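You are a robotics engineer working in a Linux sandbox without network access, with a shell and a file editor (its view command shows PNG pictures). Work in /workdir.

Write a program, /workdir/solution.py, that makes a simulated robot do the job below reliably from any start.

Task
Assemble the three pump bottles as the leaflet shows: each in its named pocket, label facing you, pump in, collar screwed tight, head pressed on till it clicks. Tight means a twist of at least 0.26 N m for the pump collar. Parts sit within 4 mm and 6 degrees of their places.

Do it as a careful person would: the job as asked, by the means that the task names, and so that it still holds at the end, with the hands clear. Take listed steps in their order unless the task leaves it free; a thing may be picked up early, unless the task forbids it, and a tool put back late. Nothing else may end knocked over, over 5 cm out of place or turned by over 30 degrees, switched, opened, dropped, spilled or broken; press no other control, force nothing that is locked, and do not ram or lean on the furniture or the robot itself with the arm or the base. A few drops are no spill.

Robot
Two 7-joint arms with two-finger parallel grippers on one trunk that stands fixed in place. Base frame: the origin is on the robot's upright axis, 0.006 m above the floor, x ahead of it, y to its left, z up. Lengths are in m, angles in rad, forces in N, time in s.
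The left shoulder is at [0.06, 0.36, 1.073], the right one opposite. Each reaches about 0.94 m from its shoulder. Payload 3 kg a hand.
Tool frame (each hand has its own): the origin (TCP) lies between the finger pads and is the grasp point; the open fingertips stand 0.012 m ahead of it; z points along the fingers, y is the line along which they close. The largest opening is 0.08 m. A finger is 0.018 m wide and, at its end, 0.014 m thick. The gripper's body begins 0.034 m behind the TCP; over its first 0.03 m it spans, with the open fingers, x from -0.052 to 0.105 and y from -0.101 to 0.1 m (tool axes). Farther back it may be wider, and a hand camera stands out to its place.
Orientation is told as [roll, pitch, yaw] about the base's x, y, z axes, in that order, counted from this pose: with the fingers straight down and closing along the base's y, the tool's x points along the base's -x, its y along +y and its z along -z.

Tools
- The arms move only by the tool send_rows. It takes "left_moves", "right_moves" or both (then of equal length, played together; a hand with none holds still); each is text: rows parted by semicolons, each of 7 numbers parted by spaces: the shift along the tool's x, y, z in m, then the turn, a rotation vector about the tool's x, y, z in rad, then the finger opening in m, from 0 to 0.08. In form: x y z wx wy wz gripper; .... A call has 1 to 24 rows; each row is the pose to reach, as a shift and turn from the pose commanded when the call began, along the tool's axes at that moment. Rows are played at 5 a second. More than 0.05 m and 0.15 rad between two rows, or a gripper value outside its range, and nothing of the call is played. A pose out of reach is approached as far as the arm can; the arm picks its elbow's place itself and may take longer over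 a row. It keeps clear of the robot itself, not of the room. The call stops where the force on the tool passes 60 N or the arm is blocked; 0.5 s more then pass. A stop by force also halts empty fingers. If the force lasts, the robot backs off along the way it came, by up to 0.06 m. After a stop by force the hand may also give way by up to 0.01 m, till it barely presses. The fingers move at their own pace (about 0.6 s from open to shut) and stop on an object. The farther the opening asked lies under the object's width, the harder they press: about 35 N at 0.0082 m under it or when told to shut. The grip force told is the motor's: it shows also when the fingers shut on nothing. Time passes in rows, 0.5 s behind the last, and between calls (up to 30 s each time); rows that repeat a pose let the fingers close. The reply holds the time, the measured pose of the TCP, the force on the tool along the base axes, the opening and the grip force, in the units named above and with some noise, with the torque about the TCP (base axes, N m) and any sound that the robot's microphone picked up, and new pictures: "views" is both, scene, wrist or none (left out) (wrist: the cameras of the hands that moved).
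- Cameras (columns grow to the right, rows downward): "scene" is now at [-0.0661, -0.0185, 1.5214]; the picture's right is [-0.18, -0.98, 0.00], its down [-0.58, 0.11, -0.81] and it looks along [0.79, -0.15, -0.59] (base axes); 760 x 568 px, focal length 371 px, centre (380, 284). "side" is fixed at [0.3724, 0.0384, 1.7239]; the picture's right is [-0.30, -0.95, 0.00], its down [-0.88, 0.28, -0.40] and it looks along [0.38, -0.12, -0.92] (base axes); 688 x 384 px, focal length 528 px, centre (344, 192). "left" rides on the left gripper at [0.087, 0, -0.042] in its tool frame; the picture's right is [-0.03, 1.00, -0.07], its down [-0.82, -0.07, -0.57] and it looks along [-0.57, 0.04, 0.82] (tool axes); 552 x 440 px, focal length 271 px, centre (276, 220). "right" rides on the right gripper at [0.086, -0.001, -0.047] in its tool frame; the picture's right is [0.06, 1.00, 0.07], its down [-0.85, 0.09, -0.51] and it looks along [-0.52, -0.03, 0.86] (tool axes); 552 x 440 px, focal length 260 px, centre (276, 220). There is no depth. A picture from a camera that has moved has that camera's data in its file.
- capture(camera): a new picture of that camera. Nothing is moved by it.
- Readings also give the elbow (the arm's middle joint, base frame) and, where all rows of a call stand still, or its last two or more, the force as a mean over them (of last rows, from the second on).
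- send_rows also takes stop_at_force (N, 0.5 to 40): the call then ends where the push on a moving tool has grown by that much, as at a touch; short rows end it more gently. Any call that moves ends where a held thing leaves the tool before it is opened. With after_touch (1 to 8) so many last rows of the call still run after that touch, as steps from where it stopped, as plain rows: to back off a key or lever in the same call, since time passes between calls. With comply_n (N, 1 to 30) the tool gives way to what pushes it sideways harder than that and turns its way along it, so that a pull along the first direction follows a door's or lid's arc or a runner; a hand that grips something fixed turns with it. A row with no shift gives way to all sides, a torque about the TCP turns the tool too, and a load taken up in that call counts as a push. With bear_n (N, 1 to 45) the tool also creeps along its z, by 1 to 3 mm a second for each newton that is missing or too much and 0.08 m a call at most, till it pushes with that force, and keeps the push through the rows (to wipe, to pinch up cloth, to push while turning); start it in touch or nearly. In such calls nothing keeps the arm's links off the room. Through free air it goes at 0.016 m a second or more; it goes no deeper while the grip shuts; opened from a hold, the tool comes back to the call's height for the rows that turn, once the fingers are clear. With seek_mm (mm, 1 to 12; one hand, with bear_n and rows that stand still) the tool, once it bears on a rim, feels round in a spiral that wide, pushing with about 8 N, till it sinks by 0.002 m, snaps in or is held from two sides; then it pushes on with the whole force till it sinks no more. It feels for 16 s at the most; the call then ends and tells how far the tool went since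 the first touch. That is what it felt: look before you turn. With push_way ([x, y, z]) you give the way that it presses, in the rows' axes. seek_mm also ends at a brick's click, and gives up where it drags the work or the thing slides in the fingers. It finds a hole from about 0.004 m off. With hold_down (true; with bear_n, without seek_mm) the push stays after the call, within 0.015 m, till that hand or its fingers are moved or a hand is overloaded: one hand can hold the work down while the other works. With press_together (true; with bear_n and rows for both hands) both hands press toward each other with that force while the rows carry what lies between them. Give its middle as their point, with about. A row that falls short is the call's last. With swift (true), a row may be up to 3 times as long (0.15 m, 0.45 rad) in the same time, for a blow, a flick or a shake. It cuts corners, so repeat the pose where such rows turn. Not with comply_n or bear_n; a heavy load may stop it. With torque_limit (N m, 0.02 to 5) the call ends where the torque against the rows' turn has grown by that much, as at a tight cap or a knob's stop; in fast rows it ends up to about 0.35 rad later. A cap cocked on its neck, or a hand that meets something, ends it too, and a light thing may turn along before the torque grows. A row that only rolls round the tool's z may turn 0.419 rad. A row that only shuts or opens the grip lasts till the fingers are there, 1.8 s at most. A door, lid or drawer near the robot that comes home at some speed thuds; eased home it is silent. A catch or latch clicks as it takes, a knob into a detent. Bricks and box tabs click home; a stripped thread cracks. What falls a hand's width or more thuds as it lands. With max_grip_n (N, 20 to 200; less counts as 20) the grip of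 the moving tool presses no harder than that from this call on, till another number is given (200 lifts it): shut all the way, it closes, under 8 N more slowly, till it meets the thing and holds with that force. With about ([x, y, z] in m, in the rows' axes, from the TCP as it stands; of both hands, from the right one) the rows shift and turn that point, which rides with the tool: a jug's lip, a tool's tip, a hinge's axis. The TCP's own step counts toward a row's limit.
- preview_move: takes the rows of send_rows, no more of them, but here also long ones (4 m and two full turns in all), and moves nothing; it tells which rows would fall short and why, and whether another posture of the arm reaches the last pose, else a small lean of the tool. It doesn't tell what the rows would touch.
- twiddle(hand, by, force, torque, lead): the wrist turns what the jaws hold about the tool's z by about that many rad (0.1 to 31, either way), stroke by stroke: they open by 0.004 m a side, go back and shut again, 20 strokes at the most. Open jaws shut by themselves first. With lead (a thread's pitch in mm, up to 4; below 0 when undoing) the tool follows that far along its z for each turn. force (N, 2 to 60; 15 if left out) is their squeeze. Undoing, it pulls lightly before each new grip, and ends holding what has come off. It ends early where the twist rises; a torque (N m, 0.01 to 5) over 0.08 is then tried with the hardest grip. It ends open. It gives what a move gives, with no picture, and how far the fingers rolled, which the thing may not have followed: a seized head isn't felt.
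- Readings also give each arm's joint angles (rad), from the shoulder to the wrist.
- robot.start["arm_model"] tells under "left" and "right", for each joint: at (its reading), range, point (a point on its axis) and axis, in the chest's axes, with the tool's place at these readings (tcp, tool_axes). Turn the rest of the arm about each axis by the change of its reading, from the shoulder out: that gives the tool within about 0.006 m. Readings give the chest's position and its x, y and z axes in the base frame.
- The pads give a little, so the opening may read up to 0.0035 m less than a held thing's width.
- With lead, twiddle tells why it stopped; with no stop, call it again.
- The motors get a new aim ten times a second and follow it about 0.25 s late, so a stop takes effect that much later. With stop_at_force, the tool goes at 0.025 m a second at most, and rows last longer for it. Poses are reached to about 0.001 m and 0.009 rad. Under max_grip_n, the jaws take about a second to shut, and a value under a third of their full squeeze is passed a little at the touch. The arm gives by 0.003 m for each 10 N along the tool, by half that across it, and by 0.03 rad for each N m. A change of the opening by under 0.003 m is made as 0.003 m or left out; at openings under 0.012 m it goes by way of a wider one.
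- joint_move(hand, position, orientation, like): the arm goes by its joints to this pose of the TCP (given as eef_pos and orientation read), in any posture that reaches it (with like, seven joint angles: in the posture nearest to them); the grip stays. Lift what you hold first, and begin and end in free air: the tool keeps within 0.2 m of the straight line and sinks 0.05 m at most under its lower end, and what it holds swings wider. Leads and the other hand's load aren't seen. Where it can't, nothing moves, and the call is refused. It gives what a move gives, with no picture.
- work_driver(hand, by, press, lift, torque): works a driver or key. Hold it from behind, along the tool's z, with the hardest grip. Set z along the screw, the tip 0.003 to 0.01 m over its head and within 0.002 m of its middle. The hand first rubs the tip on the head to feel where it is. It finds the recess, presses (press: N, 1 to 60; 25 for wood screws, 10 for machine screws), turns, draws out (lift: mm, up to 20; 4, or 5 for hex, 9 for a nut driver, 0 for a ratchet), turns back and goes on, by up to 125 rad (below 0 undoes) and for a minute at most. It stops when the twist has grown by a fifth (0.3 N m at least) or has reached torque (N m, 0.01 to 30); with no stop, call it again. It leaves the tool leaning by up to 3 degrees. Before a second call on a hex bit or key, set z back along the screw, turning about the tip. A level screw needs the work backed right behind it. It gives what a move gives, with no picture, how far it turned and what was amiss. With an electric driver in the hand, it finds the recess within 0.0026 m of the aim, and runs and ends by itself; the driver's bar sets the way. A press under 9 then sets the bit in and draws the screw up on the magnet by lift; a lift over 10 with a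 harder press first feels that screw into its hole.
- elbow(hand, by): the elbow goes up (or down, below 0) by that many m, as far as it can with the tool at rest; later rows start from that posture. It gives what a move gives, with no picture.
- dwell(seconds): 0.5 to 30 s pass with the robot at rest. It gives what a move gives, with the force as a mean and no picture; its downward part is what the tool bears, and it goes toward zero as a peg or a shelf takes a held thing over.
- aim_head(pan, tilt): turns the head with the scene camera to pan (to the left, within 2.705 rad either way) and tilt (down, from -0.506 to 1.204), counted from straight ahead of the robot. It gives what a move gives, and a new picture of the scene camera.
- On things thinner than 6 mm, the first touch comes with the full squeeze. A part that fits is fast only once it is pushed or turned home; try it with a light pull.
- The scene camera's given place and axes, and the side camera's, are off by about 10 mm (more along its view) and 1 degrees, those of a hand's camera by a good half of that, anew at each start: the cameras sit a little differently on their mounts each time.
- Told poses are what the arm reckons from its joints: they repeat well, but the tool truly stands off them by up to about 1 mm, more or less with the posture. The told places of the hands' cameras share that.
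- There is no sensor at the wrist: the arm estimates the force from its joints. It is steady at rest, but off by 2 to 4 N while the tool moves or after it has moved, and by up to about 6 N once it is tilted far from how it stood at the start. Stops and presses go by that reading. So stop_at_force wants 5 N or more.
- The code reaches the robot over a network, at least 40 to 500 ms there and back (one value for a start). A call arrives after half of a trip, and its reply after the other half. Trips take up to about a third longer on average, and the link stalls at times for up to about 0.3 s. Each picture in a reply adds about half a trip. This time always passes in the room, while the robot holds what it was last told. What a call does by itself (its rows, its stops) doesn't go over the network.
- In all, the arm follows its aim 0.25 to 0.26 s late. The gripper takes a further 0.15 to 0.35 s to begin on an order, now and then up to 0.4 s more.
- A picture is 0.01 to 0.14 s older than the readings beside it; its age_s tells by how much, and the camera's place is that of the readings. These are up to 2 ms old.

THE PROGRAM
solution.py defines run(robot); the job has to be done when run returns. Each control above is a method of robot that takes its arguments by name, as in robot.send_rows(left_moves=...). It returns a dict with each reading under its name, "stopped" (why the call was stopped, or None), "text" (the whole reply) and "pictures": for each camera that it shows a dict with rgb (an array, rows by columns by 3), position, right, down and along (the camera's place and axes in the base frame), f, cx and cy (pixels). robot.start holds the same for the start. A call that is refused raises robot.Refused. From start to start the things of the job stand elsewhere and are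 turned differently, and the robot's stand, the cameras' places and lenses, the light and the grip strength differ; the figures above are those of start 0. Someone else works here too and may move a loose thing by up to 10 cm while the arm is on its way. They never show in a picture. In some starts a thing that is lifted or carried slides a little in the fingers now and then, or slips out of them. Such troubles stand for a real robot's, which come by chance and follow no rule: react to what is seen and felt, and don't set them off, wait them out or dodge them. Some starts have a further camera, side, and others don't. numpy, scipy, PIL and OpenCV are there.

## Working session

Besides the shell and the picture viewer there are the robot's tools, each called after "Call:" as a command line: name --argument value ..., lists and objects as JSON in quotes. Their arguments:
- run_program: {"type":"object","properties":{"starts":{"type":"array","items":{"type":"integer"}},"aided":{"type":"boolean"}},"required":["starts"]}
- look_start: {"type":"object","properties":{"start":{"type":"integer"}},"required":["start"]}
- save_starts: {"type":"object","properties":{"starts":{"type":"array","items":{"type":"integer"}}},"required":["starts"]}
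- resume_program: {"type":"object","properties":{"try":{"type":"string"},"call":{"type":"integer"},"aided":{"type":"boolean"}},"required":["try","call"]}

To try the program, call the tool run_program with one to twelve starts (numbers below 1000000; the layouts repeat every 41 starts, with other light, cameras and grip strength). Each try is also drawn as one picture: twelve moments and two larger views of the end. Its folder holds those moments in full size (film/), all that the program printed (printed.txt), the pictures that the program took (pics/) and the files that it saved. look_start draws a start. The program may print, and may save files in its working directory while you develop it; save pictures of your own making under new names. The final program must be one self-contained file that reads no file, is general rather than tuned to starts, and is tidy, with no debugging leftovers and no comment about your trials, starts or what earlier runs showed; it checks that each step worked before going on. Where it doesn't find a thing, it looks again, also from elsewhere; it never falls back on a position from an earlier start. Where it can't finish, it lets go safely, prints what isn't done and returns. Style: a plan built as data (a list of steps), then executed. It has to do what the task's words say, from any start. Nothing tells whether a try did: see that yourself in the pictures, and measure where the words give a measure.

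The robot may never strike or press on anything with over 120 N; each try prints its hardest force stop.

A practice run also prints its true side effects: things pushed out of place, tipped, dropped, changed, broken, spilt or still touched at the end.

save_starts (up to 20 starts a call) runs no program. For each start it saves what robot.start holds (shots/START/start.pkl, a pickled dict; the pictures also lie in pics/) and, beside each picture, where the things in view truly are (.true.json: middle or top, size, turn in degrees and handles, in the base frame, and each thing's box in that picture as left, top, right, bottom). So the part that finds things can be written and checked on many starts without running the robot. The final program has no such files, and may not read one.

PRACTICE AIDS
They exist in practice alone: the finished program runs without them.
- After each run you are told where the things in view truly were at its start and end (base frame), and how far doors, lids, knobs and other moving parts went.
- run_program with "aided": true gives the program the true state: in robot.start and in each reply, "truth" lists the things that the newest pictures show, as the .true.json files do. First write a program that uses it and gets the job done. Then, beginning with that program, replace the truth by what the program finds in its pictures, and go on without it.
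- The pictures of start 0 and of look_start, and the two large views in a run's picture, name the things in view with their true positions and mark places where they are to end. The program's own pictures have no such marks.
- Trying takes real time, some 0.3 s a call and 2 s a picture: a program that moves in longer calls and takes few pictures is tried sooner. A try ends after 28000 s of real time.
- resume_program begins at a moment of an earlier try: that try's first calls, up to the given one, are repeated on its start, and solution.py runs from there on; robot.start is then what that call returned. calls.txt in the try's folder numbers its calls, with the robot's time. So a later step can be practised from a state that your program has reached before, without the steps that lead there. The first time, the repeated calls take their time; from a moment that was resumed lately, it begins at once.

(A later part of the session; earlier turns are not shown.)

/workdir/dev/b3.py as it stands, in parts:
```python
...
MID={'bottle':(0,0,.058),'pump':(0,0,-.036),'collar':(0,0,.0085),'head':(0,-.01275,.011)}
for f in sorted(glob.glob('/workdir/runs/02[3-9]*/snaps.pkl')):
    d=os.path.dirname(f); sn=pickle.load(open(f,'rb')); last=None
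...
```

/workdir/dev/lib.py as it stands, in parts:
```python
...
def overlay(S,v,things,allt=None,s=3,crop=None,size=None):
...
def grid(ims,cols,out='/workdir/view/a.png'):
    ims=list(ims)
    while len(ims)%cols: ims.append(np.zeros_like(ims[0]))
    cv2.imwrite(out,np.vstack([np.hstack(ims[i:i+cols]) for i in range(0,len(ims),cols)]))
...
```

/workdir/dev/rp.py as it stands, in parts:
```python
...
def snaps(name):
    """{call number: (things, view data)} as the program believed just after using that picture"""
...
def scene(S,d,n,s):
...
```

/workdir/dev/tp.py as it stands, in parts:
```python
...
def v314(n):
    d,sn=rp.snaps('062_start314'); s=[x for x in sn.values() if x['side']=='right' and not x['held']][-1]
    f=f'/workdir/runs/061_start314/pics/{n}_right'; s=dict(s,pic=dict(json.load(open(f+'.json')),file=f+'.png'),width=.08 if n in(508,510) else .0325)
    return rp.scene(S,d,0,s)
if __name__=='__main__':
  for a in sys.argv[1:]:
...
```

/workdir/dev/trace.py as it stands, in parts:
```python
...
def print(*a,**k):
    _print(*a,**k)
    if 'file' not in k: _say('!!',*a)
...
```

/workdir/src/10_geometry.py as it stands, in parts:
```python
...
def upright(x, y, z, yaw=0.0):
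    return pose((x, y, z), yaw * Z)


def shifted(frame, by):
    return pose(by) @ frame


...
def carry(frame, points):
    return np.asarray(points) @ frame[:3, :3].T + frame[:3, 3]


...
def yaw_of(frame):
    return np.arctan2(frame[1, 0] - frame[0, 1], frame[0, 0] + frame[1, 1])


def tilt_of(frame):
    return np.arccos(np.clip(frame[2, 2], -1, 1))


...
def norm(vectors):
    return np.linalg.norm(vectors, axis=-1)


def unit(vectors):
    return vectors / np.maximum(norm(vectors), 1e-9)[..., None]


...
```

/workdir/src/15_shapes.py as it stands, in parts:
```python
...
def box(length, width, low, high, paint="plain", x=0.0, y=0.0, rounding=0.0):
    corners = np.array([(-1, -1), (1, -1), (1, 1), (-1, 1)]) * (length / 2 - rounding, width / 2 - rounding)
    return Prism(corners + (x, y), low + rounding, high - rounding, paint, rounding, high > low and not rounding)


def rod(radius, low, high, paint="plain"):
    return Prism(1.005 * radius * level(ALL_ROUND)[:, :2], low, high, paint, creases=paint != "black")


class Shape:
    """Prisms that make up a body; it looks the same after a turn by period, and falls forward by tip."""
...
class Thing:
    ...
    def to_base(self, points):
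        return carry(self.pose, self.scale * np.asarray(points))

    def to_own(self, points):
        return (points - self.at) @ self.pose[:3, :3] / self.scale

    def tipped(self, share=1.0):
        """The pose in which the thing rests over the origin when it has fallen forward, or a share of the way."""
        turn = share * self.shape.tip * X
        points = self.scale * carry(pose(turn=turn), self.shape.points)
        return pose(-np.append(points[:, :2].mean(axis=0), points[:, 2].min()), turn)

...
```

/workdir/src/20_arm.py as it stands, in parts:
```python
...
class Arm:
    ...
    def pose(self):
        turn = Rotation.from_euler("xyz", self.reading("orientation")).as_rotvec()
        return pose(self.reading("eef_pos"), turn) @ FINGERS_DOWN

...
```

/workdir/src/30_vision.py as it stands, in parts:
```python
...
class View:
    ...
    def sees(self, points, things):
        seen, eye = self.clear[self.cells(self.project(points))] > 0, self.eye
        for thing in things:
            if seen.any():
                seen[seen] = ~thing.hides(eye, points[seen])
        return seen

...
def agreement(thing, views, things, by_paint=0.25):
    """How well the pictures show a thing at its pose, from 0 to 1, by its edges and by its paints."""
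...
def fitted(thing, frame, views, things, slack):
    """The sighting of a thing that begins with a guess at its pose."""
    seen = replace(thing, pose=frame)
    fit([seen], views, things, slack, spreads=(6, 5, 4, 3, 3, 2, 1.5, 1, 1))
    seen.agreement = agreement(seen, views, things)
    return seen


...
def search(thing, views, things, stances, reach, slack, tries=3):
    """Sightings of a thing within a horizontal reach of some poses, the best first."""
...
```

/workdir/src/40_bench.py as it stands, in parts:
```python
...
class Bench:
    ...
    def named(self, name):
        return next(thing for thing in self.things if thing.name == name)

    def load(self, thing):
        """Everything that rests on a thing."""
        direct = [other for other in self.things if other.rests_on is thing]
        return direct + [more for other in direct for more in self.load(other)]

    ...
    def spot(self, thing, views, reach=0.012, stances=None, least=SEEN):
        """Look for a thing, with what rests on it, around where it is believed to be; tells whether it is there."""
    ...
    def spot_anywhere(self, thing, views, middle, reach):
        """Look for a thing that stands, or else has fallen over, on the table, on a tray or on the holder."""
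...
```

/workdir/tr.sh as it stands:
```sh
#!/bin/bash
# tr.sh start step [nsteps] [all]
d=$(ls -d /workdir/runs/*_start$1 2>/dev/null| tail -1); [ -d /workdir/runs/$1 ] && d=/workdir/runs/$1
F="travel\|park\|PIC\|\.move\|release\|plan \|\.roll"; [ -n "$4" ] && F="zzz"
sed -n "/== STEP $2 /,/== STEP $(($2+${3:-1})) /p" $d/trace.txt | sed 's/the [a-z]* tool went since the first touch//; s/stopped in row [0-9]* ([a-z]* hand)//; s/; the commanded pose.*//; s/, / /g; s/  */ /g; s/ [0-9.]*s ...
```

```bash
cd /workdir && ./tr.sh 336 14 16 | cut -c1-200; cat dev/lib.py | head -40; ls -t dev/*.py | head -12; grep -l weigh_stance dev/*.py
```

```text
== STEP 14 put the left head on after call 462
464 spot second head True 0.46 moved [-0.1 1.1 -0. ] -2.8 err [-1.7 0.6 -0.5] yaw -0 tilt 0/0
466 685.8 r take.reach.feel [0.6259 -0.1754 0.7659] [0.002 0.0 3.011] F [-1.2 0.7 0.6] M 0.17 w 0.0352 0
467 686.8 r bring.take.grip [0.626 -0.1755 0.7658] [0.002 0.0 3.011] F [-1.1 0.7 0.6] M 0.17 w 0.0246 58
471 inhand second head 0.45 [-0. -0.5 0.6] [-0. -0. 0.] err [ 0.2 0.4 -0.8] yaw 0 tilt 0/0
471 spot holder True 0.77 moved [-0.6 0.1 0. ] 0.2 err [-2.1 -0.5 -0.5] yaw 0 tilt 0/0
471 spot brown bottle True 0.75 moved [ 0.1 -0.3 0. ] 0.0 err [-1.2 -0.3 -0. ] yaw 0 tilt 0/0
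474 700.6 r push_onto_stem.touch.feel [0.6117 0.1652 0.9277] [0.003 0.001 0.004] F [0.1 -1.5 1.6] M 0.27 w 0.0246 57 TOUCH
476 703.6 r push_onto_stem.touch.feel [0.6111 0.1607 0.9258] [0.004 0.002 -0.005] F [-0.7 -0.8 1.9] M 0.21 w 0.0246 58 TOUCH
477 708.2 r push_onto_stem.shove.feel [0.6116 0.1602 0.9184] [0.005 -0.005 -0.007] F [-1.4 -2.0 2.7] M 0.06 w 0.0246 56 heard: snap TOUCH
480 spot holder True 0.75 moved [ 0.5 -0.2 0. ] -0.2 err [-1.6 -0.7 -0.5] yaw -0 tilt 0/0
 axis second head 0.64 [-0. -0.1 1.1] -0.0 err [0.3 0.7 0.5] yaw -0 tilt 0/0
482 716.1 r withdraw.back_off.feel [0.6118 0.1607 1.0584] [0.005 -0.005 -0.007] F [-1.7 -2.8 -0.6] M -0.08 w 0.0506 0
!! The three bottles are assembled.
!! clock 722.7 calls 484 cpu 71
import sys,glob,pickle,numpy as np,cv2,types
np.set_printoptions(precision=4,suppress=True,linewidth=170)
def load(*names):
    m=types.ModuleType('S'); sys.modules['S']=m
    for f in sorted(glob.glob('/workdir/src/*.py')):
        if not names or any(n in f for n in names): exec(compile(open(f).read(),f,'exec'),m.__dict__)
    return m
def runs(pat='01[89]'): return sorted(glob.glob(f'/workdir/runs/{pat}_start*/data.pkl'))
class FakeArm:
    def __init__(s,S,side,mount): s.S=S; s.side=side; s.told_mount=mount; s.mount_error=np.zeros(6); s.width=.08; s.held=None; s.balance=None
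    @property
    def mount(s): return s.told_mount@s.S.pose(s.mount_error[:3],s.mount_error[3:])
def true_things(S,T):
    h=[t for t in T if 'holder' in t['name']][0]; k=h['size'][0]/.26; tz=(h['centre'][2]-.018*k+h['foot_top_z'][0]+h['foot_top_z'][1]-.036*k)/3
    out=[]
    for t in T:
        n=t['name']; x,y,z=t['centre']; a=np.radians(t['yaw'])
        if 'holder' in n: sh,z,n=S.HOLDER,tz,'holder'
        elif n.endswith('bottle'): sh,z,n=S.BOTTLES[n.split()[0]],z-.058*k,n.split()[0]+' bottle'
        elif 'dip' in n: sh,z,n=S.PUMP,tz+.12*k,'pump'
        elif 'collar' in n: sh,z,n=S.COLLAR,tz+.005*k,'collar'
        elif 'head' in n: sh,z,n=S.HEAD,tz+.005*k,'head'; x,y=np.array([x,y])+.01275*k*np.array([-np.sin(a),np.cos(a)])
        elif n=='pump tray': sh,z=S.PUMP_TRAY,tz
        else: continue
        out.append(S.Thing(n,sh,S.upright(x,y,z,a),k))
    return out
def dataset(S,f):
    d=pickle.load(open(f,'rb')); arms={}; V=[]
    for l in d['log'][1::-1]+d['log'][2:]:
        a=arms.setdefault(l['side'],FakeArm(S,l['side'],l['mount'])); a.width=l['width']
        v=S.View(a,l['pic']); v.tag=l['tag']; v.rgb=l['pic']['rgb']; V.append(v)
    V[:2]=V[1::-1]
    return arms,V,true_things(S,d['things']),d
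def overlay(S,v,things,allt=None,s=3,crop=None,size=None):
    im=cv2.resize(v.rgb[...,::-1],None,fx=s,fy=s,interpolation=cv2.INTER_CUBIC)
    for t in things:
        p=v.edges(t,allt or things)["point"]
        for q in v.project(p): cv2.circle(im,tuple(int(round(c)) for c in (q+.5)*s-.5),1,(255,0,255),-1)
    if crop is not None:
        c=(v.project(np.array(crop))*s).astype(int); w,h=size
dev/final_070.py
dev/y4.py
dev/hs.py
dev/tp2.py
dev/hv.py
dev/tp.py
dev/mk.py
dev/hm.py
dev/y3.py
dev/y2.py
dev/y1.py
dev/exlib.py
dev/final_070.py
```

```bash
cd /workdir/dev && cat tp2.py; cat > z1.py <<'E'
from rp import *
import json
S=load(); d,sn=snaps('072_start336'); s=sn[464]
ims=[]
def pic(fn):
    j=json.load(open(fn.replace('.png','.json'))); return j
print(pic('/workdir/runs/071_start336/pics/524_right.png'))
B,v=scene(S,d,464,s); h=B.named('second head'); print(h.pose, s['err'])
ims.append(overlay(S,v,[h],B.things,s=5,crop=h.at+.01*S.Z,size=(460,560)))
grid(ims,3)
E
python z1.py
```

```text
from tp import *
import time
for a in sys.argv[1:]:
    if a=='314':
        B=v314(505)[0]; h=B.named('first head'); h.rests_on=B.tray
        for t in B.things: t.lost=t.kind=='head'
        k=B.scale; a0=np.radians(-47); h.pose=S.upright(.664-.01275*k*np.sin(a0),-.168+.01275*k*np.cos(a0),B.table+.005*k,a0); p0=h.pose
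        def rep(tag,ok): print(tag,ok,'%.2f'%h.agreement,h.at,'tilt %.0f yaw %.0f'%(np.degrees(S.tilt_of(h.pose)),np.degrees(S.yaw_of(h.pose))))
        rep('start',1); rep(505,B.spot(h,[v314(505)[1]])); h.pose=p0; t=time.time()
        rep('far',B.spot_anywhere(h,[v314(n)[1] for n in (508,510)],S.upright(*h.at[:2],B.table),.08)); print(time.time()-t)
        for n in (512,514): rep(n,B.spot(h,[v314(n)[1]]))
        continue
    d,sn=rp.snaps(a); L=open(d+'/trace.txt').read().split('\n'); o=a
    for i,l in enumerate(L):
        m=re.match(r'(\d+) PIC .*approach',l); h=m and re.match(r'\s+spot (\w+ head) True',L[i+1])
        if h and int(m[1]) in sn:
            try: B,v=rp.scene(S,d,0,sn[int(m[1])])
            except Exception: continue
            h=B.named(h[1]); b=S.tilt_of(h.pose); p=h.at; ok=B.spot(h,[v]); o+=' | %s %s %.0f>%.0f %.1f'%(m[1],ok,np.degrees(b),np.degrees(S.tilt_of(h.pose)),S.norm(h.at-p)*1e3)
    print(o,flush=True)
{'position': [0.715, -0.1837, 0.8793], 'right': [-0.0652, -0.9971, 0.0406], 'down': [-0.8361, 0.0768, 0.5431], 'along': [-0.5447, 0.0014, -0.8386], 'f': 287.4, 'cx': 276.0, 'cy': 220.0, 'age_s': 0.017}
[[ 0.1289 -0.9917  0.      0.6253]
 [ 0.9917  0.1289  0.     -0.1757]
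 [ 0.      0.      1.      0.7461]
 [ 0.      0.      0.      1.    ]] [ 0.0036 -0.0036 -0.0004 -0.0012 -0.0085  0.0022]
```

View /workdir/view/a.png

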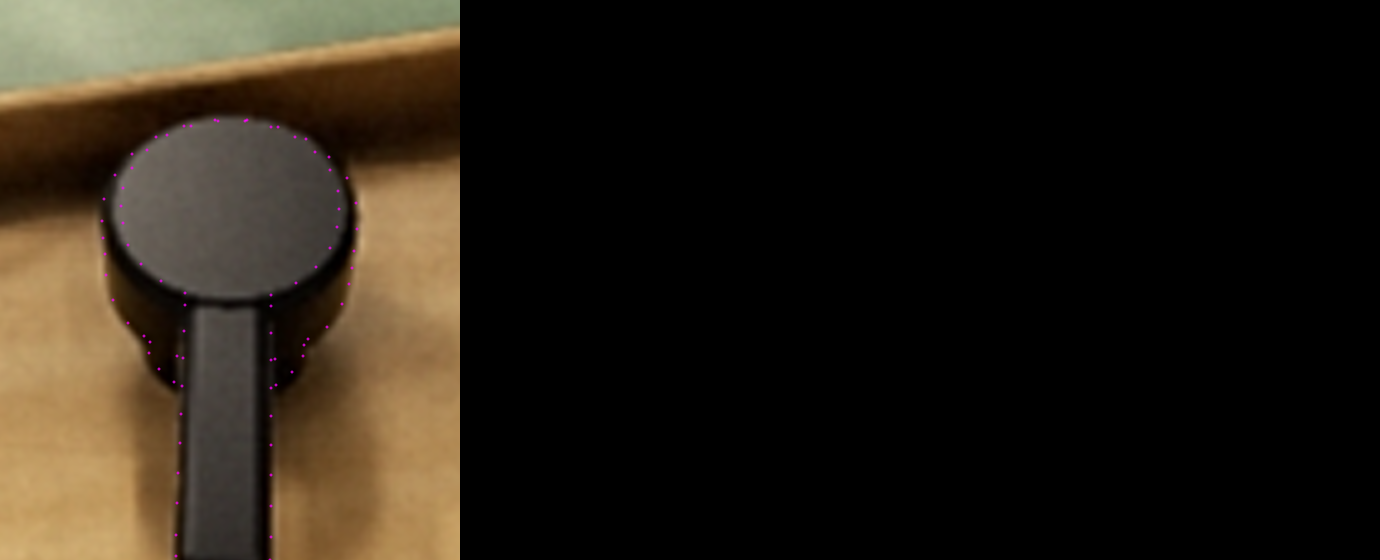

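```bash
cd /workdir/dev && cat tp.py; cat > z2.py <<'E'
from rp import *
import json
S=load(); d,sn=snaps('072_start336'); s=sn[464]
def v336(n):
    fn=f'/workdir/runs/071_start336/pics/{n}_right.png'; j=json.load(open(fn.replace('.png','.json')))
    return scene(S,d,0,{**s,'pic':{**j,'file':fn}})
if __name__=='__main__':
  B,v=v336(524); h=B.named('second head'); p0=h.pose
  ims=[]
  for n in (524,526,529,531):
    v=v336(n)[1]; ok=B.spot(h,[v]); u=S.fitted(h,p0,[v],B.things,S.STANDING)
    print(n,ok,'%.2f'%h.agreement,h.at,'tilt %.0f'%np.degrees(S.tilt_of(h.pose)),'upright %.2f'%u.agreement)
    ims.append(overlay(S,v,[h],B.things,s=3,crop=h.at+.01*S.Z,size=(300,400)))
  grid(ims[::2],2)
E
python z2.py
```

```text
import sys,re,glob,json,pickle,os,numpy as np,cv2,rp
from lib import *
S=load()
def both(B,h,V):
    O=[t for t in B.things if t is not h and not t.lost]; k=B.scale
    foot=B.table+S.TRAY_FLOOR*k; yaw=S.yaw_of(h.pose); top=h.to_base(S.HEAD_GRIP*S.Z)
    def at(p): return S.shifted(p,(top-S.carry(p,k*S.HEAD_GRIP*S.Z))*(1,1,0))
    up=at(S.upright(0,0,foot,yaw)); tp=at(S.upright(0,0,foot,yaw)@h.tipped())
    def best(p,sl): return S.best_first(S.search(h,V,O,[p],.012,sl,tries=1)+[S.fitted(h,S.pose(p[:3,3],t*S.Z)@S.pose(-p[:3,3])@p,V,O,sl) for t in (0,.12,-.12,.28,-.28)])[0]
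    return best(up,S.STANDING),best(tp,S.STANDING),best(tp,S.LYING)
def show(tag,B,h,V):
    r=both(B,h,V); print(tag,'believed tilt %.0f'%np.degrees(S.tilt_of(h.pose)),'up %.2f tip %.2f free %.2f (%.0f)'%(*[x.agreement for x in r],np.degrees(S.tilt_of(r[2].pose))),'<<<'*bool(r[1].agreement>r[0].agreement-.05),flush=True); return r
def v314(n):
    d,sn=rp.snaps('062_start314'); s=[x for x in sn.values() if x['side']=='right' and not x['held']][-1]
    f=f'/workdir/runs/061_start314/pics/{n}_right'; s=dict(s,pic=dict(json.load(open(f+'.json')),file=f+'.png'),width=.08 if n in(508,510) else .0325)
    return rp.scene(S,d,0,s)
if __name__=='__main__':
  for a in sys.argv[1:]:
    if a=='314':
        for ns in ((505,),(508,510),(512,),(514,)):
            V=[v314(n)[1] for n in ns]; B=v314(505)[0]; h=B.named('first head'); h.rests_on=None
            for t in B.things: t.lost=t.kind=='head'
            mid=S.upright(.672,-.16,B.table); k=B.scale
            ok=B.spot(h,V,.03,[[mid@S.upright(0,0,.005*k,y) for y in h.shape.yaws()]],0)
            show(f'314:{ns} {h.agreement:.2f}',B,h,V)
        continue
    d,sn=rp.snaps(a); L=open(d+'/trace.txt').read().split('\n')
    for i,l in enumerate(L):
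        m=re.match(r'(\d+) PIC .*approach',l); h=m and re.match(r'\s+spot (\w+ head) True',L[i+1])
        if h and int(m[1]) in sn:
            B,v=rp.scene(S,d,0,sn[int(m[1])]); show(f'{a}:{m[1]}',B,B.named(h[1]),[v])
524 True 0.51 [ 0.6162 -0.1744  0.7501] tilt 26 upright 0.41
526 True 0.46 [ 0.626  -0.1756  0.7461] tilt 0 upright 0.46
529 True 0.48 [ 0.616  -0.1748  0.7501] tilt 26 upright 0.38
531 True 0.49 [ 0.6262 -0.1753  0.7461] tilt 0 upright 0.44
```

View /workdir/view/a.png

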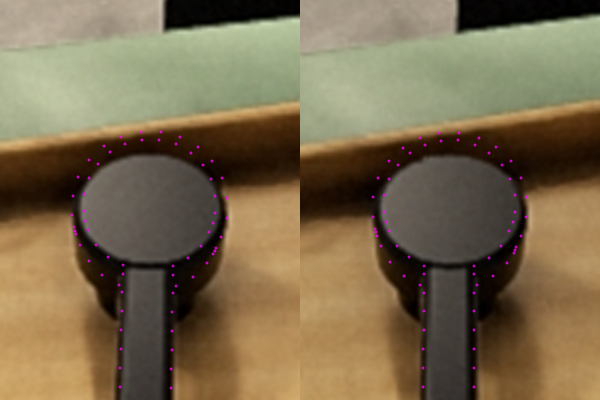

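```bash
cd /workdir/dev && ls /workdir/runs/*/snaps.pkl | tr '\n' ' ' | sed 's#/workdir/runs/##g; s#/snaps.pkl##g'; echo; ls -d /workdir/runs/06[2-9]* /workdir/runs/05[2-9]*| sed 's#/workdir/runs/##g' | tr '\n' ' '; grep -c "tilt 2[0-9]/2" /workdir/runs/*/trace.txt | grep -v ":0" | sed 's#/workdir/runs/##g'
```

```text
020_start100 020_start101 023_start200 023_start201 023_start202 023_start203 023_start205 023_start206 024_start201 024_start205 024_start206 024_start207 024_start208 024_start209 026_start209 027_start206 027_start210 027_start211 027_start212 029_start215 031_start226 031_start228 032_start231 032_start232 032_start234 032_start235 033_start227 033_start230 033_start233 034_start239 038_start238 047_start255 047_start258 047_start264 047_start265 047_start266 047_start267 047_start268 047_start269 060_start299 060_start303 060_start304 060_start305 062_start311 062_start314 072_start336 
052_start277 053_start277 054_start277 055_start278 055_start287 055_start288 055_start289 055_start290 055_start291 055_start292 055_start293 055_start294 055_start295 055_start296 055_start297 056_start297 057_start297 058_start297 062_start311 062_start314 063_start314 064_start314 065_start311 066_start311 067_start314 068_start287 069_start275 026_start209/trace.txt:1
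030_start211/trace.txt:1
030_start216/trace.txt:1
```

```bash
cd /workdir/dev && ls -d ../runs/055_* ../runs/060_* | xargs -n1 basename | OMP_NUM_THREADS=1 timeout 570 xargs -P2 -n1 python -c "import rp,sys; print(sys.argv[1],len(rp.snaps(sys.argv[1])[1]),flush=True)" 2>&1 | tr '\n' ';'
```

```text
055_start278 97;055_start287 134;055_start288 83;055_start289 109;055_start290 114;055_start291 120;055_start292 90;055_start293 151;055_start294 115;055_start295 124;055_start296 113;055_start297 127;060_start299 149;
```

```bash
cd /workdir/dev && ls -d ../runs/060_* | xargs -n1 basename | OMP_NUM_THREADS=1 timeout 570 xargs -P2 -n1 python -c "import rp,sys; print(sys.argv[1],len(rp.snaps(sys.argv[1])[1]),flush=True)" 2>&1 | tr '\n' ';'; cat > hd.py <<'E'
"""head dataset"""
import re,glob,rp,json
from lib import *
S=load()
RUNS=[f.split('/')[3] for f in sorted(glob.glob('/workdir/runs/*/snaps.pkl')) if f.split('/')[3][:3] in('047','055','060','062','072')]
def cases(kinds=('tray','hand','axis'),runs=RUNS):
    for a in runs:
        d,sn=rp.snaps(a); L=open(d+'/trace.txt').read().split('\n')
        for i,l in enumerate(L):
            m=re.match(r'(\d+) PIC',l)
            if not m or int(m[1]) not in sn: continue
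            for kind,pat,j in(('tray',r'\s+spot (\w+ head) True',1),('hand',r'\s+inhand (\w+ head)',1),('axis',r'\s+axis (\w+ head)',2)):
                h=re.match(pat,L[i+j]) if i+j<len(L) else None
                if h and kind in kinds and (kind!='tray' or 'approach' in l and 'find' not in l):
                    try: B,v=rp.scene(S,d,0,sn[int(m[1])])
                    except Exception as e: continue
                    yield kind,f'{a[-3:]}:{m[1]}',B,B.named(h[1]),v
E
```

```text
060_start299 149;060_start300 134;060_start298 130;060_start301 83;060_start303 128;060_start304 162;060_start305 114;060_start302 136;060_start307 108;060_start306 119;060_start308 112;060_start309 130;
```

```bash
cd /workdir/dev && cat > z3.py <<'E'
from hd import *
ims=[]
for kind,tag,B,h,v in cases(('tray',)):
    for o in B.things:
        if o.kind=='head' and o is not h and not o.lost and o.rests_on is B.tray and S.norm(o.at-v.eye)<.17 and v.sees(o.to_base(o.shape.points)[::20]+0*S.Z,[]).all():
            side=abs(S.unit(o.at-v.eye)@o.pose[:3,0])
            if side>.55 and len(ims)<8:
                s=S.fitted(o,o.pose,[v],B.things,S.STANDING)
                v.rgb=np.uint8(255*(v.rgb/255)**.6)
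                im=overlay(S,v,[s],B.things,s=4,crop=s.to_base((0,-.012,.014)),size=(460,330))
                if im.shape[:2]==(330,460): ims.append(im); print(tag,'%.2f'%s.agreement)
grid(ims[:6],3)
E
python z3.py
```

```text
258:721 0.69
299:623 0.71
302:576 0.79
309:545 0.78
```

View /workdir/view/a.png

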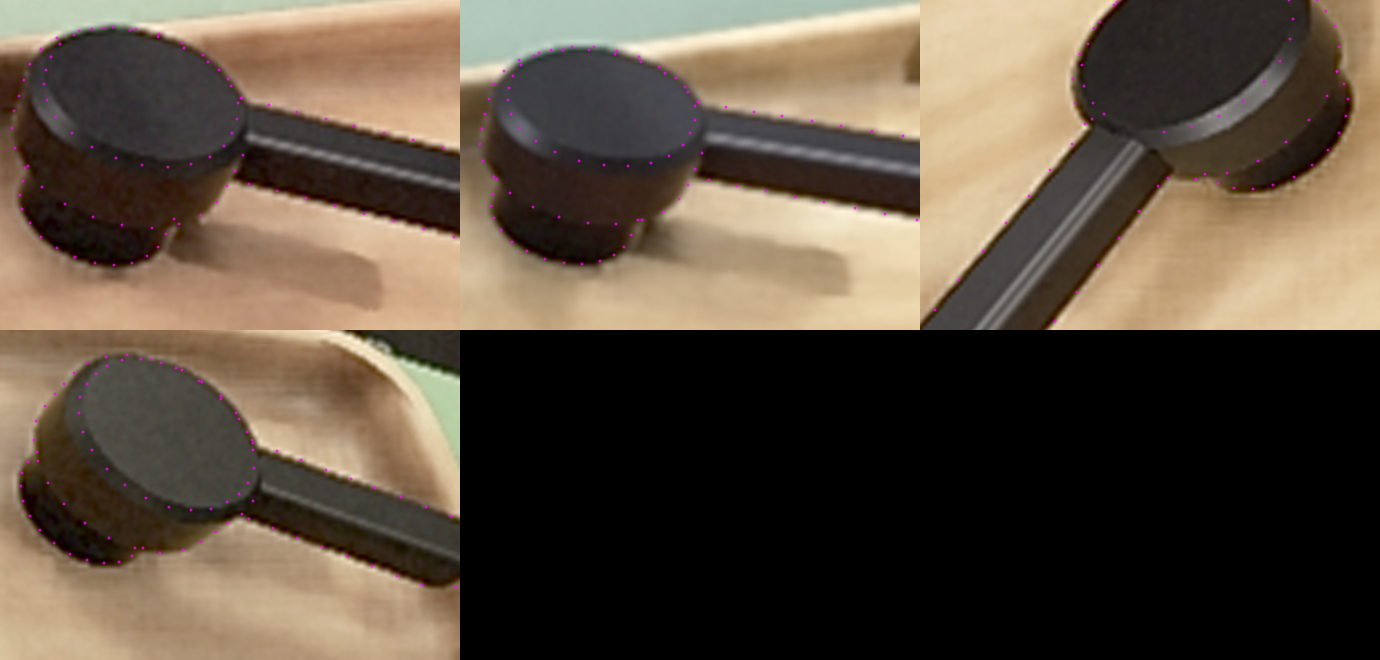

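```bash
cd /workdir/dev && cat > z4.py <<'E'
from hd import *
import z2,tp
z2.S=tp.S=S
C=list(cases())
for n in (524,529,534):
    B,v=z2.v336(n); C.append(('tray',f'336f:{n}',B,B.named('second head'),v))
print(len(C))
def model(rs=.009,zs=.0005,zc=.012,rc=.0125,zt=.0205,rt=.011,top=.022,w=.008,lo=.0145,hi=.0214,y1=.038,y0=.008,rd=.0015,paint='black',foot=None):
    return S.Shape(S.rod(rs,zs,zc,'black'),S.rod(rc,zc,zt,'black'),S.rod(rt,foot or top,top,paint),S.box(w,y1-y0,lo,hi,'black',y=-(y0+y1)/2,rounding=rd),tip=.46)
FREE=np.diag((.002,.002,.001,0,0,.1))
def ev(sh,sub=1):
    R={}
    for kind,tag,B,h,v in C[::sub]:
        s=S.fitted(S.replace(h,shape=sh),h.pose,[v],B.things,FREE)
        R.setdefault(kind,[]).append((s.agreement,S.agreement(s,[v],B.things,0),*(h.to_own(s.at)*1e3)))
    return {k:np.array(x) for k,x in R.items()}
def show(tag,R): print(tag,' | '.join('%s %.3f min %.2f edge %.3f min %.2f shift %s'%(k,x[:,0].mean(),x[:,0].min(),x[:,1].mean(),x[:,1].min(),x[:,2:].mean(0).round(2)) for k,x in R.items()),R['tray'][-3:,:2].round(2).tolist(),flush=True)
if __name__=='__main__':
    show('now',ev(S.HEAD)); show('disc',ev(model())); show('plain',ev(model(paint='plain')))
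    for k,vals in dict(rt=(.0105,.0115),zt=(.02,.021),rs=(.0085,.0095),zs=(0,.001),w=(.0075,.0085,.009),lo=(.014,.015),hi=(.021,.022),y1=(.0375,.0385),y0=(.012,),zc=(.011,.013),rd=(.001,.002)).items():
        for x in vals: R=ev(model(**{k:x})); print(k,x,*['%.3f/%.3f'%tuple(r[:,:2].mean(0)) for r in R.values()],flush=True)
E
OMP_NUM_THREADS=1 python z4.py
```

```text
bash: 22318 Killed                     OMP_NUM_THREADS=1 python z4.py
```

```bash
cd /workdir/dev && cat > z4.py <<'E'
from hd import *
import z2,tp,itertools
z2.S=tp.S=S
def allcases(kinds=('tray','hand','axis')):
    yield from cases(kinds)
    for n in (524,529,534):
        B,v=z2.v336(n); yield 'tray',f'336f:{n}',B,B.named('second head'),v
def model(rs=.009,zs=.0005,zc=.012,rc=.0125,zt=.0205,rt=.011,top=.022,w=.008,lo=.0145,hi=.0214,y1=.038,y0=.008,rd=.0015,paint='black',foot=None):
    return S.Shape(S.rod(rs,zs,zc,'black'),S.rod(rc,zc,zt,'black'),S.rod(rt,foot or top,top,paint),S.box(w,y1-y0,lo,hi,'black',y=-(y0+y1)/2,rounding=rd),tip=.46)
FREE=np.diag((.002,.002,.001,0,0,.1))
def ev(M):
    R={m:{} for m in M}
    for kind,tag,B,h,v in allcases():
      for m,sh in M.items():
        s=S.fitted(S.replace(h,shape=sh),h.pose,[v],B.things,FREE)
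        R[m].setdefault(kind,[]).append((s.agreement,S.agreement(s,[v],B.things,0),*(h.to_own(s.at)*1e3)))
    return {m:{k:np.array(x) for k,x in r.items()} for m,r in R.items()}
def show(tag,R): print(tag,' | '.join('%s %.3f min %.2f edge %.3f min %.2f shift %s'%(k,x[:,0].mean(),x[:,0].min(),x[:,1].mean(),x[:,1].min(),x[:,2:].mean(0).round(2)) for k,x in R.items()),R['tray'][-3:,:2].round(2).tolist(),flush=True)
if __name__=='__main__':
    M={'now':S.HEAD,'disc':model(),'plain':model(paint='plain')}
    for k,vals in dict(rt=(.0105,.0115),zt=(.02,.021),rs=(.0085,.0095),zs=(0,.001),w=(.0075,.0085),lo=(.014,.015),hi=(.021,.022),y1=(.0375,.0385),y0=(.012,),zc=(.011,.013),rd=(.001,.002)).items():
        for x in vals: M[k,x]=model(**{k:x})
    for m,R in ev(M).items():
        if isinstance(m,str): show(m,R)
        else: print(*m,*['%.3f'%r[:,1].mean() for r in R.values()],end='; ')
E
OMP_NUM_THREADS=1 python z4.py
```

```text
now tray 0.735 min 0.45 edge 0.749 min 0.66 shift [-0.   -0.33  0.47] | hand 0.501 min 0.00 edge 0.582 min 0.39 shift [ 0.02 -1.26  0.88] | axis 0.632 min 0.00 edge 0.649 min 0.20 shift [ 0.07 -0.34  0.98] [[0.46, 0.76], [0.45, 0.75], [0.47, 0.76]]
disc tray 0.737 min 0.47 edge 0.757 min 0.65 shift [-0.02 -0.25 -0.14] | hand 0.549 min 0.00 edge 0.657 min 0.44 shift [-0.02 -0.99  0.57] | axis 0.653 min 0.00 edge 0.690 min 0.14 shift [ 0.06 -0.    0.38] [[0.52, 0.78], [0.52, 0.78], [0.52, 0.78]]
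plain tray 0.753 min 0.59 edge 0.756 min 0.63 shift [-0.01 -0.24 -0.15] | hand 0.566 min 0.00 edge 0.654 min 0.41 shift [-0.02 -1.01  0.62] | axis 0.643 min 0.00 edge 0.677 min 0.13 shift [0.04 0.07 0.34] [[0.67, 0.81], [0.67, 0.8], [0.68, 0.8]]
rt 0.0105 0.756 0.665 0.687; rt 0.0115 0.753 0.620 0.672; zt 0.02 0.751 0.631 0.681; zt 0.021 0.764 0.668 0.695; rs 0.0085 0.754 0.649 0.691; rs 0.0095 0.752 0.659 0.683; zs 0 0.757 0.657 0.688; zs 0.001 0.756 0.654 0.691; w 0.0075 0.757 0.655 0.690; w 0.0085 0.754 0.657 0.692; lo 0.014 0.757 0.660 0.692; lo 0.015 0.755 0.648 0.687; hi 0.021 0.764 0.657 0.696; hi 0.022 0.747 0.642 0.678; y1 0.0375 0.757 0.653 0.688; y1 0.0385 0.756 0.659 0.690; y0 0.012 0.760 0.657 0.696; zc 0.011 0.755 0.645 0.683; zc 0.013 0.756 0.657 0.689; rd 0.001 0.746 0.655 0.681; rd 0.002 0.750 0.650 0.684; 
```

```bash
cd /workdir/dev && cat > z5.py <<'E'
from z4 import *
base=dict(zt=.021,hi=.021,y0=.012,lo=.014,rt=.0108,y1=.0382,paint='plain')
M={'now':S.HEAD,'new':model(**base),'newblack':model(**{**base,'paint':'black'})}
for k,vals in dict(rt=(.0104,.0112),zt=(.0206,.0214),lo=(.0135,),hi=(.0205,),y1=(.039,),zc=(.0125,),rc=(.0122,.0128)).items():
    for x in vals: M[k,x]=model(**{**base,k:x})
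for m,R in ev(M).items():
    if isinstance(m,str): show(m,R)
    else: print(*m,*['%.3f'%r[:,1].mean() for r in R.values()],end='; ')
print(); ims=[]
for kind,tag,B,h,v in allcases():
    a,s=(S.fitted(S.replace(h,shape=M[m]),h.pose,[v],B.things,FREE) for m in('now','new'))
    if s.agreement<.45:
        print(kind,tag,'%.2f>%.2f edge %.2f'%(a.agreement,s.agreement,S.agreement(s,[v],B.things,0)),end='; ')
        im=overlay(S,v,[s],B.things,s=1,crop=s.to_base((0,-.012,.014)),size=(170,190)); im=cv2.resize(im,(170,190)); cv2.putText(im,tag,(2,185),0,.45,(0,255,255),1); ims.append(im)
grid(ims[:24],8)
E
OMP_NUM_THREADS=1 python z5.py
```

```text
now tray 0.735 min 0.45 edge 0.749 min 0.66 shift [-0.   -0.33  0.47] | hand 0.501 min 0.00 edge 0.582 min 0.39 shift [ 0.02 -1.26  0.88] | axis 0.632 min 0.00 edge 0.649 min 0.20 shift [ 0.07 -0.34  0.98] [[0.46, 0.76], [0.45, 0.75], [0.47, 0.76]]
new tray 0.753 min 0.61 edge 0.754 min 0.64 shift [-0.01  0.09 -0.79] | hand 0.571 min 0.00 edge 0.659 min 0.44 shift [-0.03 -0.76  0.47] | axis 0.655 min 0.00 edge 0.682 min 0.11 shift [0.05 0.29 0.08] [[0.68, 0.8], [0.65, 0.77], [0.68, 0.8]]
newblack tray 0.736 min 0.48 edge 0.757 min 0.65 shift [-0.02  0.18 -0.86] | hand 0.549 min 0.00 edge 0.661 min 0.45 shift [-0.02 -0.74  0.47] | axis 0.662 min 0.00 edge 0.695 min 0.14 shift [0.05 0.31 0.06] [[0.52, 0.78], [0.49, 0.77], [0.51, 0.78]]
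rt 0.0104 0.743 0.650 0.670; rt 0.0112 0.755 0.646 0.674; zt 0.0206 0.756 0.655 0.683; zt 0.0214 0.753 0.654 0.679; lo 0.0135 0.754 0.652 0.680; hi 0.0205 0.752 0.651 0.676; y1 0.039 0.745 0.635 0.672; zc 0.0125 0.754 0.658 0.680; rc 0.0122 0.755 0.658 0.673; rc 0.0128 0.753 0.654 0.678; 
hand 268:485 0.45>0.44 edge 0.67; axis 268:498 0.26>0.21 edge 0.17; axis 289:506 0.20>0.16 edge 0.14; hand 289:521 0.00>0.00 edge 0.50; hand 294:546 0.00>0.00 edge 0.44; hand 297:663 0.28>0.34 edge 0.60; hand 299:686 0.33>0.36 edge 0.53; axis 299:695 0.00>0.00 edge 0.65; axis 299:699 0.00>0.00 edge 0.65; axis 299:703 0.00>0.00 edge 0.66; axis 303:533 0.00>0.00 edge 0.68; axis 303:537 0.00>0.00 edge 0.68; axis 303:541 0.00>0.00 edge 0.69; hand 304:724 0.00>0.00 edge 0.51; hand 304:801 0.00>0.00 edge 0.46; axis 304:858 0.00>0.42 edge 0.67; hand 306:483 0.44>0.34 edge 0.54; hand 306:485 0.43>0.40 edge 0.46; axis 306:560 0.21>0.13 edge 0.11; 
```

View /workdir/view/a.png

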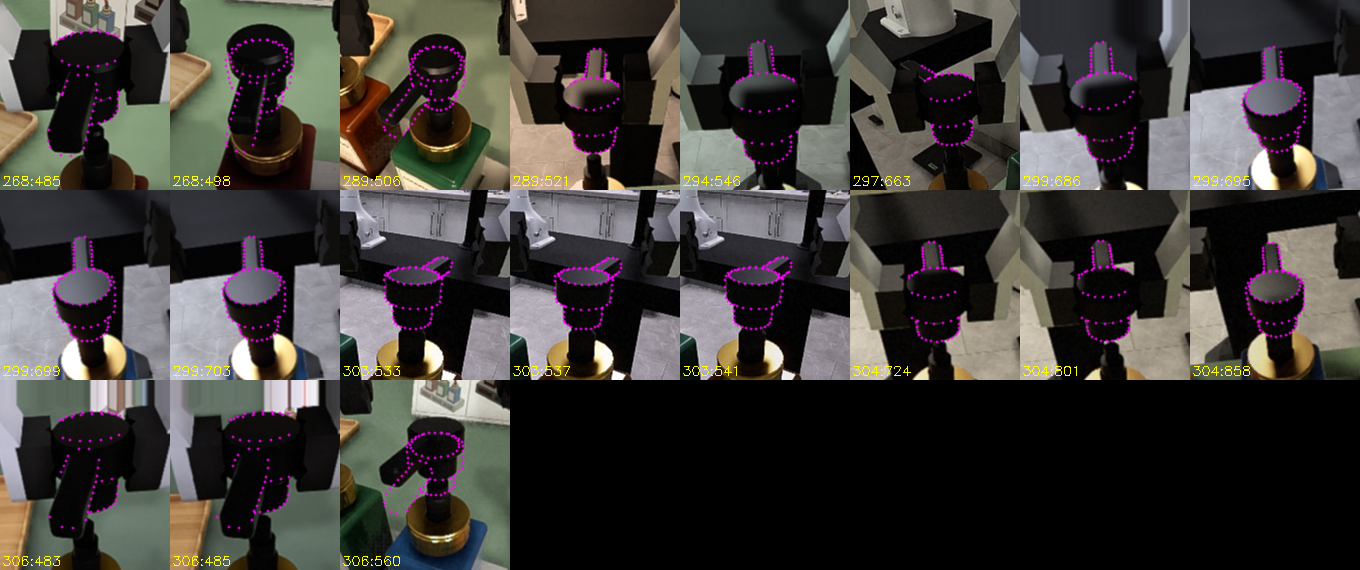

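```bash
cd /workdir/dev && cat > z6.py <<'E'
from z4 import *
import sys
OLD=S.HEAD; NEW=model(zt=.0208,hi=.0212,y0=.012,lo=.0142,rt=.011,y1=.038,paint='plain')
def use(sh,B):
    S.HEAD=sh
    for t in B.things:
        if t.kind=='head': t.shape=sh
def stances(B,head,views):
    others=[t for t in B.things if t is not head and not t.lost]; floor=B.tray.to_base(S.TRAY_FLOOR*S.Z)[2]; out=[]
    for stance in (S.pose(), head.tipped()):
        stance=S.shifted(stance,S.carry(stance,head.scale*S.HEAD_GRIP*S.Z)*(-1,-1,0))
        poses=[S.upright(*head.to_base(S.HEAD_GRIP*S.Z)[:2],floor,S.yaw_of(head.pose)+turn)@stance for turn in (0,.2,-.2)]
        out.append([S.fitted(head,poses[0],views,others,S.STANDING),*S.search(head,views,others,poses,.012,S.STANDING,tries=1)])
    return [[max(S.agreement(s,views,others,bp) for s in o) for o in out] for bp in (.25,0)]
if __name__=='__main__':
  R={0:[],1:[]}; sh=[]
  for kind,tag,B,h,v in allcases(('tray',)):
    p=[]
    for i,m in enumerate((OLD,NEW)):
        use(m,B); R[i].append(stances(B,h,[v])); p.append(S.fitted(h,h.pose,[v],B.things,S.STANDING).at)
    sh.append((p[1]-p[0])@v.tool[:3,:2]*1e3)
  print('shift new-old in tool xy',np.mean(sh,0),np.std(sh,0))
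  for i in R:
    r=np.array(R[i]); m=r[...,0]-r[...,1]; print(i,len(m),'margin paint',np.sort(m[:,0])[[0,1,2,3,4,10,len(m)//2]].round(2),'edges',np.sort(m[:,1])[[0,1,2,3,4,10,len(m)//2]].round(2))
  for ns in ((508,510),(512,),(514,)):
    for m in (OLD,NEW):
        V=[tp.v314(n)[1] for n in ns]; B=tp.v314(505)[0]; use(m,B); h=B.named('first head'); h.rests_on=None
        for t in B.things: t.lost=t.kind=='head'
        ok=B.spot_anywhere(h,V,S.upright(.672,-.16,B.table),.03)
        print(ns,m is NEW,ok,'%.2f tilt %.0f'%(h.agreement,np.degrees(S.tilt_of(h.pose))),np.round(stances(B,h,V),2).tolist())
E
OMP_NUM_THREADS=1 python z6.py; python hs.py 060 | tail -14 | cut -c1-200
```

```text
shift new-old in tool xy [0.3266 0.0029] [0.1937 0.0631]
0 110 margin paint [-0.11 -0.1  -0.09 -0.05 -0.02  0.02  0.08] edges [-0.01  0.    0.01  0.01  0.01  0.03  0.1 ]
1 110 margin paint [0.05 0.05 0.06 0.06 0.06 0.09 0.19] edges [0.04 0.07 0.08 0.09 0.1  0.11 0.22]
(508, 510) False True 0.82 tilt 26 [[0.72, 0.82], [0.71, 0.82]]
(508, 510) True True 0.78 tilt 26 [[0.66, 0.77], [0.65, 0.76]]
(512,) False True 0.83 tilt 26 [[0.64, 0.83], [0.61, 0.81]]
(512,) True True 0.81 tilt 26 [[0.59, 0.81], [0.54, 0.81]]
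(514,) False True 0.82 tilt 26 [[0.64, 0.82], [0.61, 0.82]]
(514,) True True 0.78 tilt 26 [[0.61, 0.77], [0.57, 0.77]]
060:298 k 1.064 g 65  l 0.5 1.0 S9.7* | r 0.7 1.1 S9.5* | r 1.4 S9.6*
060:299 k 1.026 g 52  r 1.2 S9.5* | r 1.4 S9.4* | r 1.4 S9.6* !the third head does not sit in its
060:300 k 1.012 g 59  r 1.4 S9.2* | r 1.8 S9.2* | l 1.4 S9.1*
060:301 k 0.988 g 66  l 1.3 S8.8* | r 1.6 S8.9* | r 2.7 S8.9*
060:302 k 0.955 g 60  r 4.1 S8.4* | r 1.1 S8.6* | r 1.6 S8.8*
060:303 k 0.997 g 39  l 1.2 S9.1* !the first head does not sit in its | r 1.6 S9.0* | r 3.6 S9.4*
060:304 k 0.937 g 46  l 2.2 S8.6* | r 0.8 0.3 0.8 0.6 1.0 S8.6* | !the fingers did not close on the f r 0.6 0.6 -0.2 0.2 0.6 0.6 0.4 0.0 0.1 -0.1 0.0 0.3 0.1 0.4 0.8 0.7 0.8 0.9 S0.9 S0.9 pull r -0.2 
060:305 k 0.925 g 48  r 2.4 S8.2* | !the fingers met something on their r 2.0 S8.1* | r 8.2* S8.3 pull+
060:306 k 0.953 g 68  l 1.5 S8.4* | r 1.7 S8.7* | r 0.9 S1.7 S2.3 pull+
060:307 k 1.061 g 66  l 0.9 S10.5* | r 4.4 S9.8* | r 0.5 1.0 S11.2*
060:308 k 0.969 g 50  r 0.6 0.7 1.1 S8.9* | r 1.3 S9.0* | r 1.2 S8.8*
060:309 k 0.936 g 38  r 1.0 S9.0* | r 1.1 S9.2* | l 1.3 S10.8*
```

```bash
cd /workdir/dev && cat > z7.py <<'E'
import glob,re,numpy as np
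from scipy.spatial.transform import Rotation as R
V=lambda s:np.array(s.split(),float)
rows=[]
for f in sorted(glob.glob('/workdir/runs/0[4-7]*_start*/trace.txt')):
    L=open(f).read().split('\n')
    for i,l in enumerate(L):
        m=re.match(r'\s+inhand \w+ head \S+ \[(.*?)\].*err \[(.*?)\]',l)
        if not m or i+12>len(L): continue
        b=re.search(r'bottle True.*err \[(.*?)\]',L[i+2])
        T=[]
        for x in L[i+3:i+60]:
            if 'touch.feel' in x: T.append([V(g) for g in re.findall(r'\[(.*?)\]',x)[:2]])
            elif 'shove' in x or 'PIC' in x: break
        if not b or len(T)<2: continue
        yaw=T[0][1][2]; tx=-np.array([np.cos(yaw),np.sin(yaw),0]); ty=np.array([-np.sin(yaw),np.cos(yaw),0])
        e=V(m[2])-V(b[1]); rows.append((abs(yaw)>1.5,e@tx,e@ty,(T[0][0][2]-T[1][0][2])*1e3,(T[-1][0]-T[1][0])@tx*1e3,len(T)-1,V(m[2])@tx))
r=np.array(rows); print(len(r))
for s in (0,1):
    q=r[r[:,0]==s]; print('side',s,len(q),'believed-true x mean %.2f sd %.2f y %.2f sd %.2f; in hand %.2f'%(np.median(q[:,1]),q[:,1].std(),np.median(q[:,2]),q[:,2].std(),np.median(q[:,6])),'later spots',q[q[:,5]>1,4].round(1))
    for lo in np.arange(-2,2.6,.5):
        z=q[(q[:,1]>=lo)&(q[:,1]<lo+.5)]
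        if len(z): print('   ',lo,len(z),'first dip median %.2f'%np.median(z[:,3]),'first ok %.2f'%np.mean(z[:,3]>.9))
E
python z7.py
```

```text
Traceback (most recent call last):
  File "/workdir/dev/z7.py", line 13, in <module>
    if 'touch.feel' in x: T.append([V(g) for g in re.findall(r'\[(.*?)\]',x)[:2]])
                                    ~^^^
  File "/workdir/dev/z7.py", line 3, in <lambda>
    V=lambda s:np.array(s.split(),float)
               ~~~~~~~~^^^^^^^^^^^^^^^^^
ValueError: could not convert string to float: '0.6444,'
```

```bash
cd /workdir/dev && sed -i "s/s.split(),float/s.replace(',',' ').split(),float/" z7.py && python z7.py
```

```text
2
side 0 1 believed-true x mean -1.40 sd 0.00 y 0.69 sd 0.00; in hand -0.20 later spots []
    -1.5 1 first dip median 1.90 first ok 1.00
side 1 1 believed-true x mean -0.39 sd 0.00 y -0.37 sd 0.00; in hand -1.13 later spots []
    -0.5 1 first dip median 2.20 first ok 1.00
```

```bash
cd /workdir/dev && cat > z7.py <<'E'
import glob,re,numpy as np
V=lambda s:np.array(s.replace(',',' ').split(),float)
n=0
for f in sorted(glob.glob('/workdir/runs/0[4-7]*_start*/trace.txt')):
    if f.split('/')[3][:3] not in('047','050','051','055','060','062'): continue
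    L=open(f).read().split('\n')
    for i,l in enumerate(L):
        m=re.match(r'\s+inhand \w+ head',l)
        if not m: continue
        T=[]
        for x in L[i+3:i+60]:
            if 'touch.feel' in x: T.append([V(g) for g in re.findall(r'\[(.*?)\]',x)[:2]])
            elif 'shove' in x or 'PIC' in x: break
        if len(T)<2: continue
        n+=1
        yaw=T[0][1][2]; tx=-np.array([np.cos(yaw),np.sin(yaw),0]); ty=np.array([-np.sin(yaw),np.cos(yaw),0])
        if len(T)>2: print(f.split('/')[3][-3:],'yaw %.0f'%yaw,' '.join('(%.0f,%.0f)%.1f'%((t[0]-T[1][0])@tx/.0013,(t[0]-T[1][0])@ty/.0013,(T[0][0][2]-t[0][2])*1e3) for t in T[1:4]+T[4:][-1:]).replace('-0,','0,').replace('-0)','0)'),'snap' in x)
print(n)
E
python z7.py; grep -h "inhand .* head.*err \[" ../runs/0[2-4]*/trace.txt | sed 's/.*err \[//; s/\].*//; s/,//g' | awk '{print $1}' | sort -n | awk '{a[NR]=$1} END{print NR,a[int(NR/4)],a[int(NR/2)],a[int(3*NR/4)]}'
```

```text
255 yaw -0 (0,0)0.7 (1,-1)0.9 True
255 yaw -1 (0,0)0.3 (1,0)0.5 (-1,0)0.2 (1,0)0.4 True
255 yaw 0 (0,0)0.8 (1,0)0.6 (-1,-1)0.7 (0,-1)1.0 True
264 yaw 0 (0,0)0.8 (1,0)0.2 (-1,0)0.4 (0,0)0.3 True
265 yaw -1 (0,0)0.7 (1,-1)-0.1 (-1,-1)1.0 True
272 yaw -0 (0,0)0.8 (1,0)0.0 (-1,0)3.7 True
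273 yaw 0 (0,0)0.4 (1,0)-0.2 (-1,0)0.3 (-2,0)0.3 True
273 yaw -0 (0,0)-0.1 (1,-1)-1.1 (-1,-1)-1.0 (-1,1)0.4 True
275 yaw 0 (0,0)0.8 (1,0)0.5 (-1,1)0.9 True
275 yaw -0 (0,0)0.0 (1,0)-0.2 (-1,-1)0.3 (0,1)0.1 True
275 yaw -0 (0,0)0.6 (1,-1)0.0 (0,1)0.2 (1,-1)0.1 True
276 yaw -0 (0,0)0.7 (2,0)1.5 True
281 yaw -0 (0,0)0.2 (1,0)0.1 (-1,0)2.1 True
287 yaw 0 (0,0)0.3 (2,-1)0.0 (-1,0)0.4 (-1,0)0.0 True
287 yaw 0 (0,0)0.3 (1,0)0.4 (-1,0)0.6 (-1,0)0.4 True
287 yaw 1 (0,0)0.6 (1,0)0.5 (-1,-1)0.3 (1,0)0.5 True
296 yaw -1 (0,0)0.0 (1,0)0.0 (-1,-1)0.9 True
297 yaw 0 (0,0)0.8 (1,0)1.0 True
298 yaw 0 (0,0)0.5 (1,-1)1.0 True
298 yaw -0 (0,0)0.7 (2,1)1.1 True
304 yaw -1 (0,0)0.8 (2,-1)0.3 (0,-1)0.8 (0,1)1.0 True
304 yaw 3 (0,0)0.6 (0,0)0.6 (-1,1)-0.2 (3,-1)0.9 False
307 yaw -0 (0,0)0.5 (1,-1)1.0 True
308 yaw 0 (0,0)0.6 (1,0)0.7 (-1,0)1.1 True
311 yaw 0 (0,0)0.4 (1,0)0.7 (0,-1)0.7 (0,-1)0.8 True
311 yaw -0 (0,0)0.4 (1,-1)0.6 (0,0)0.6 (0,0)0.5 True
160
75 -0.8 0.2 0.7
```

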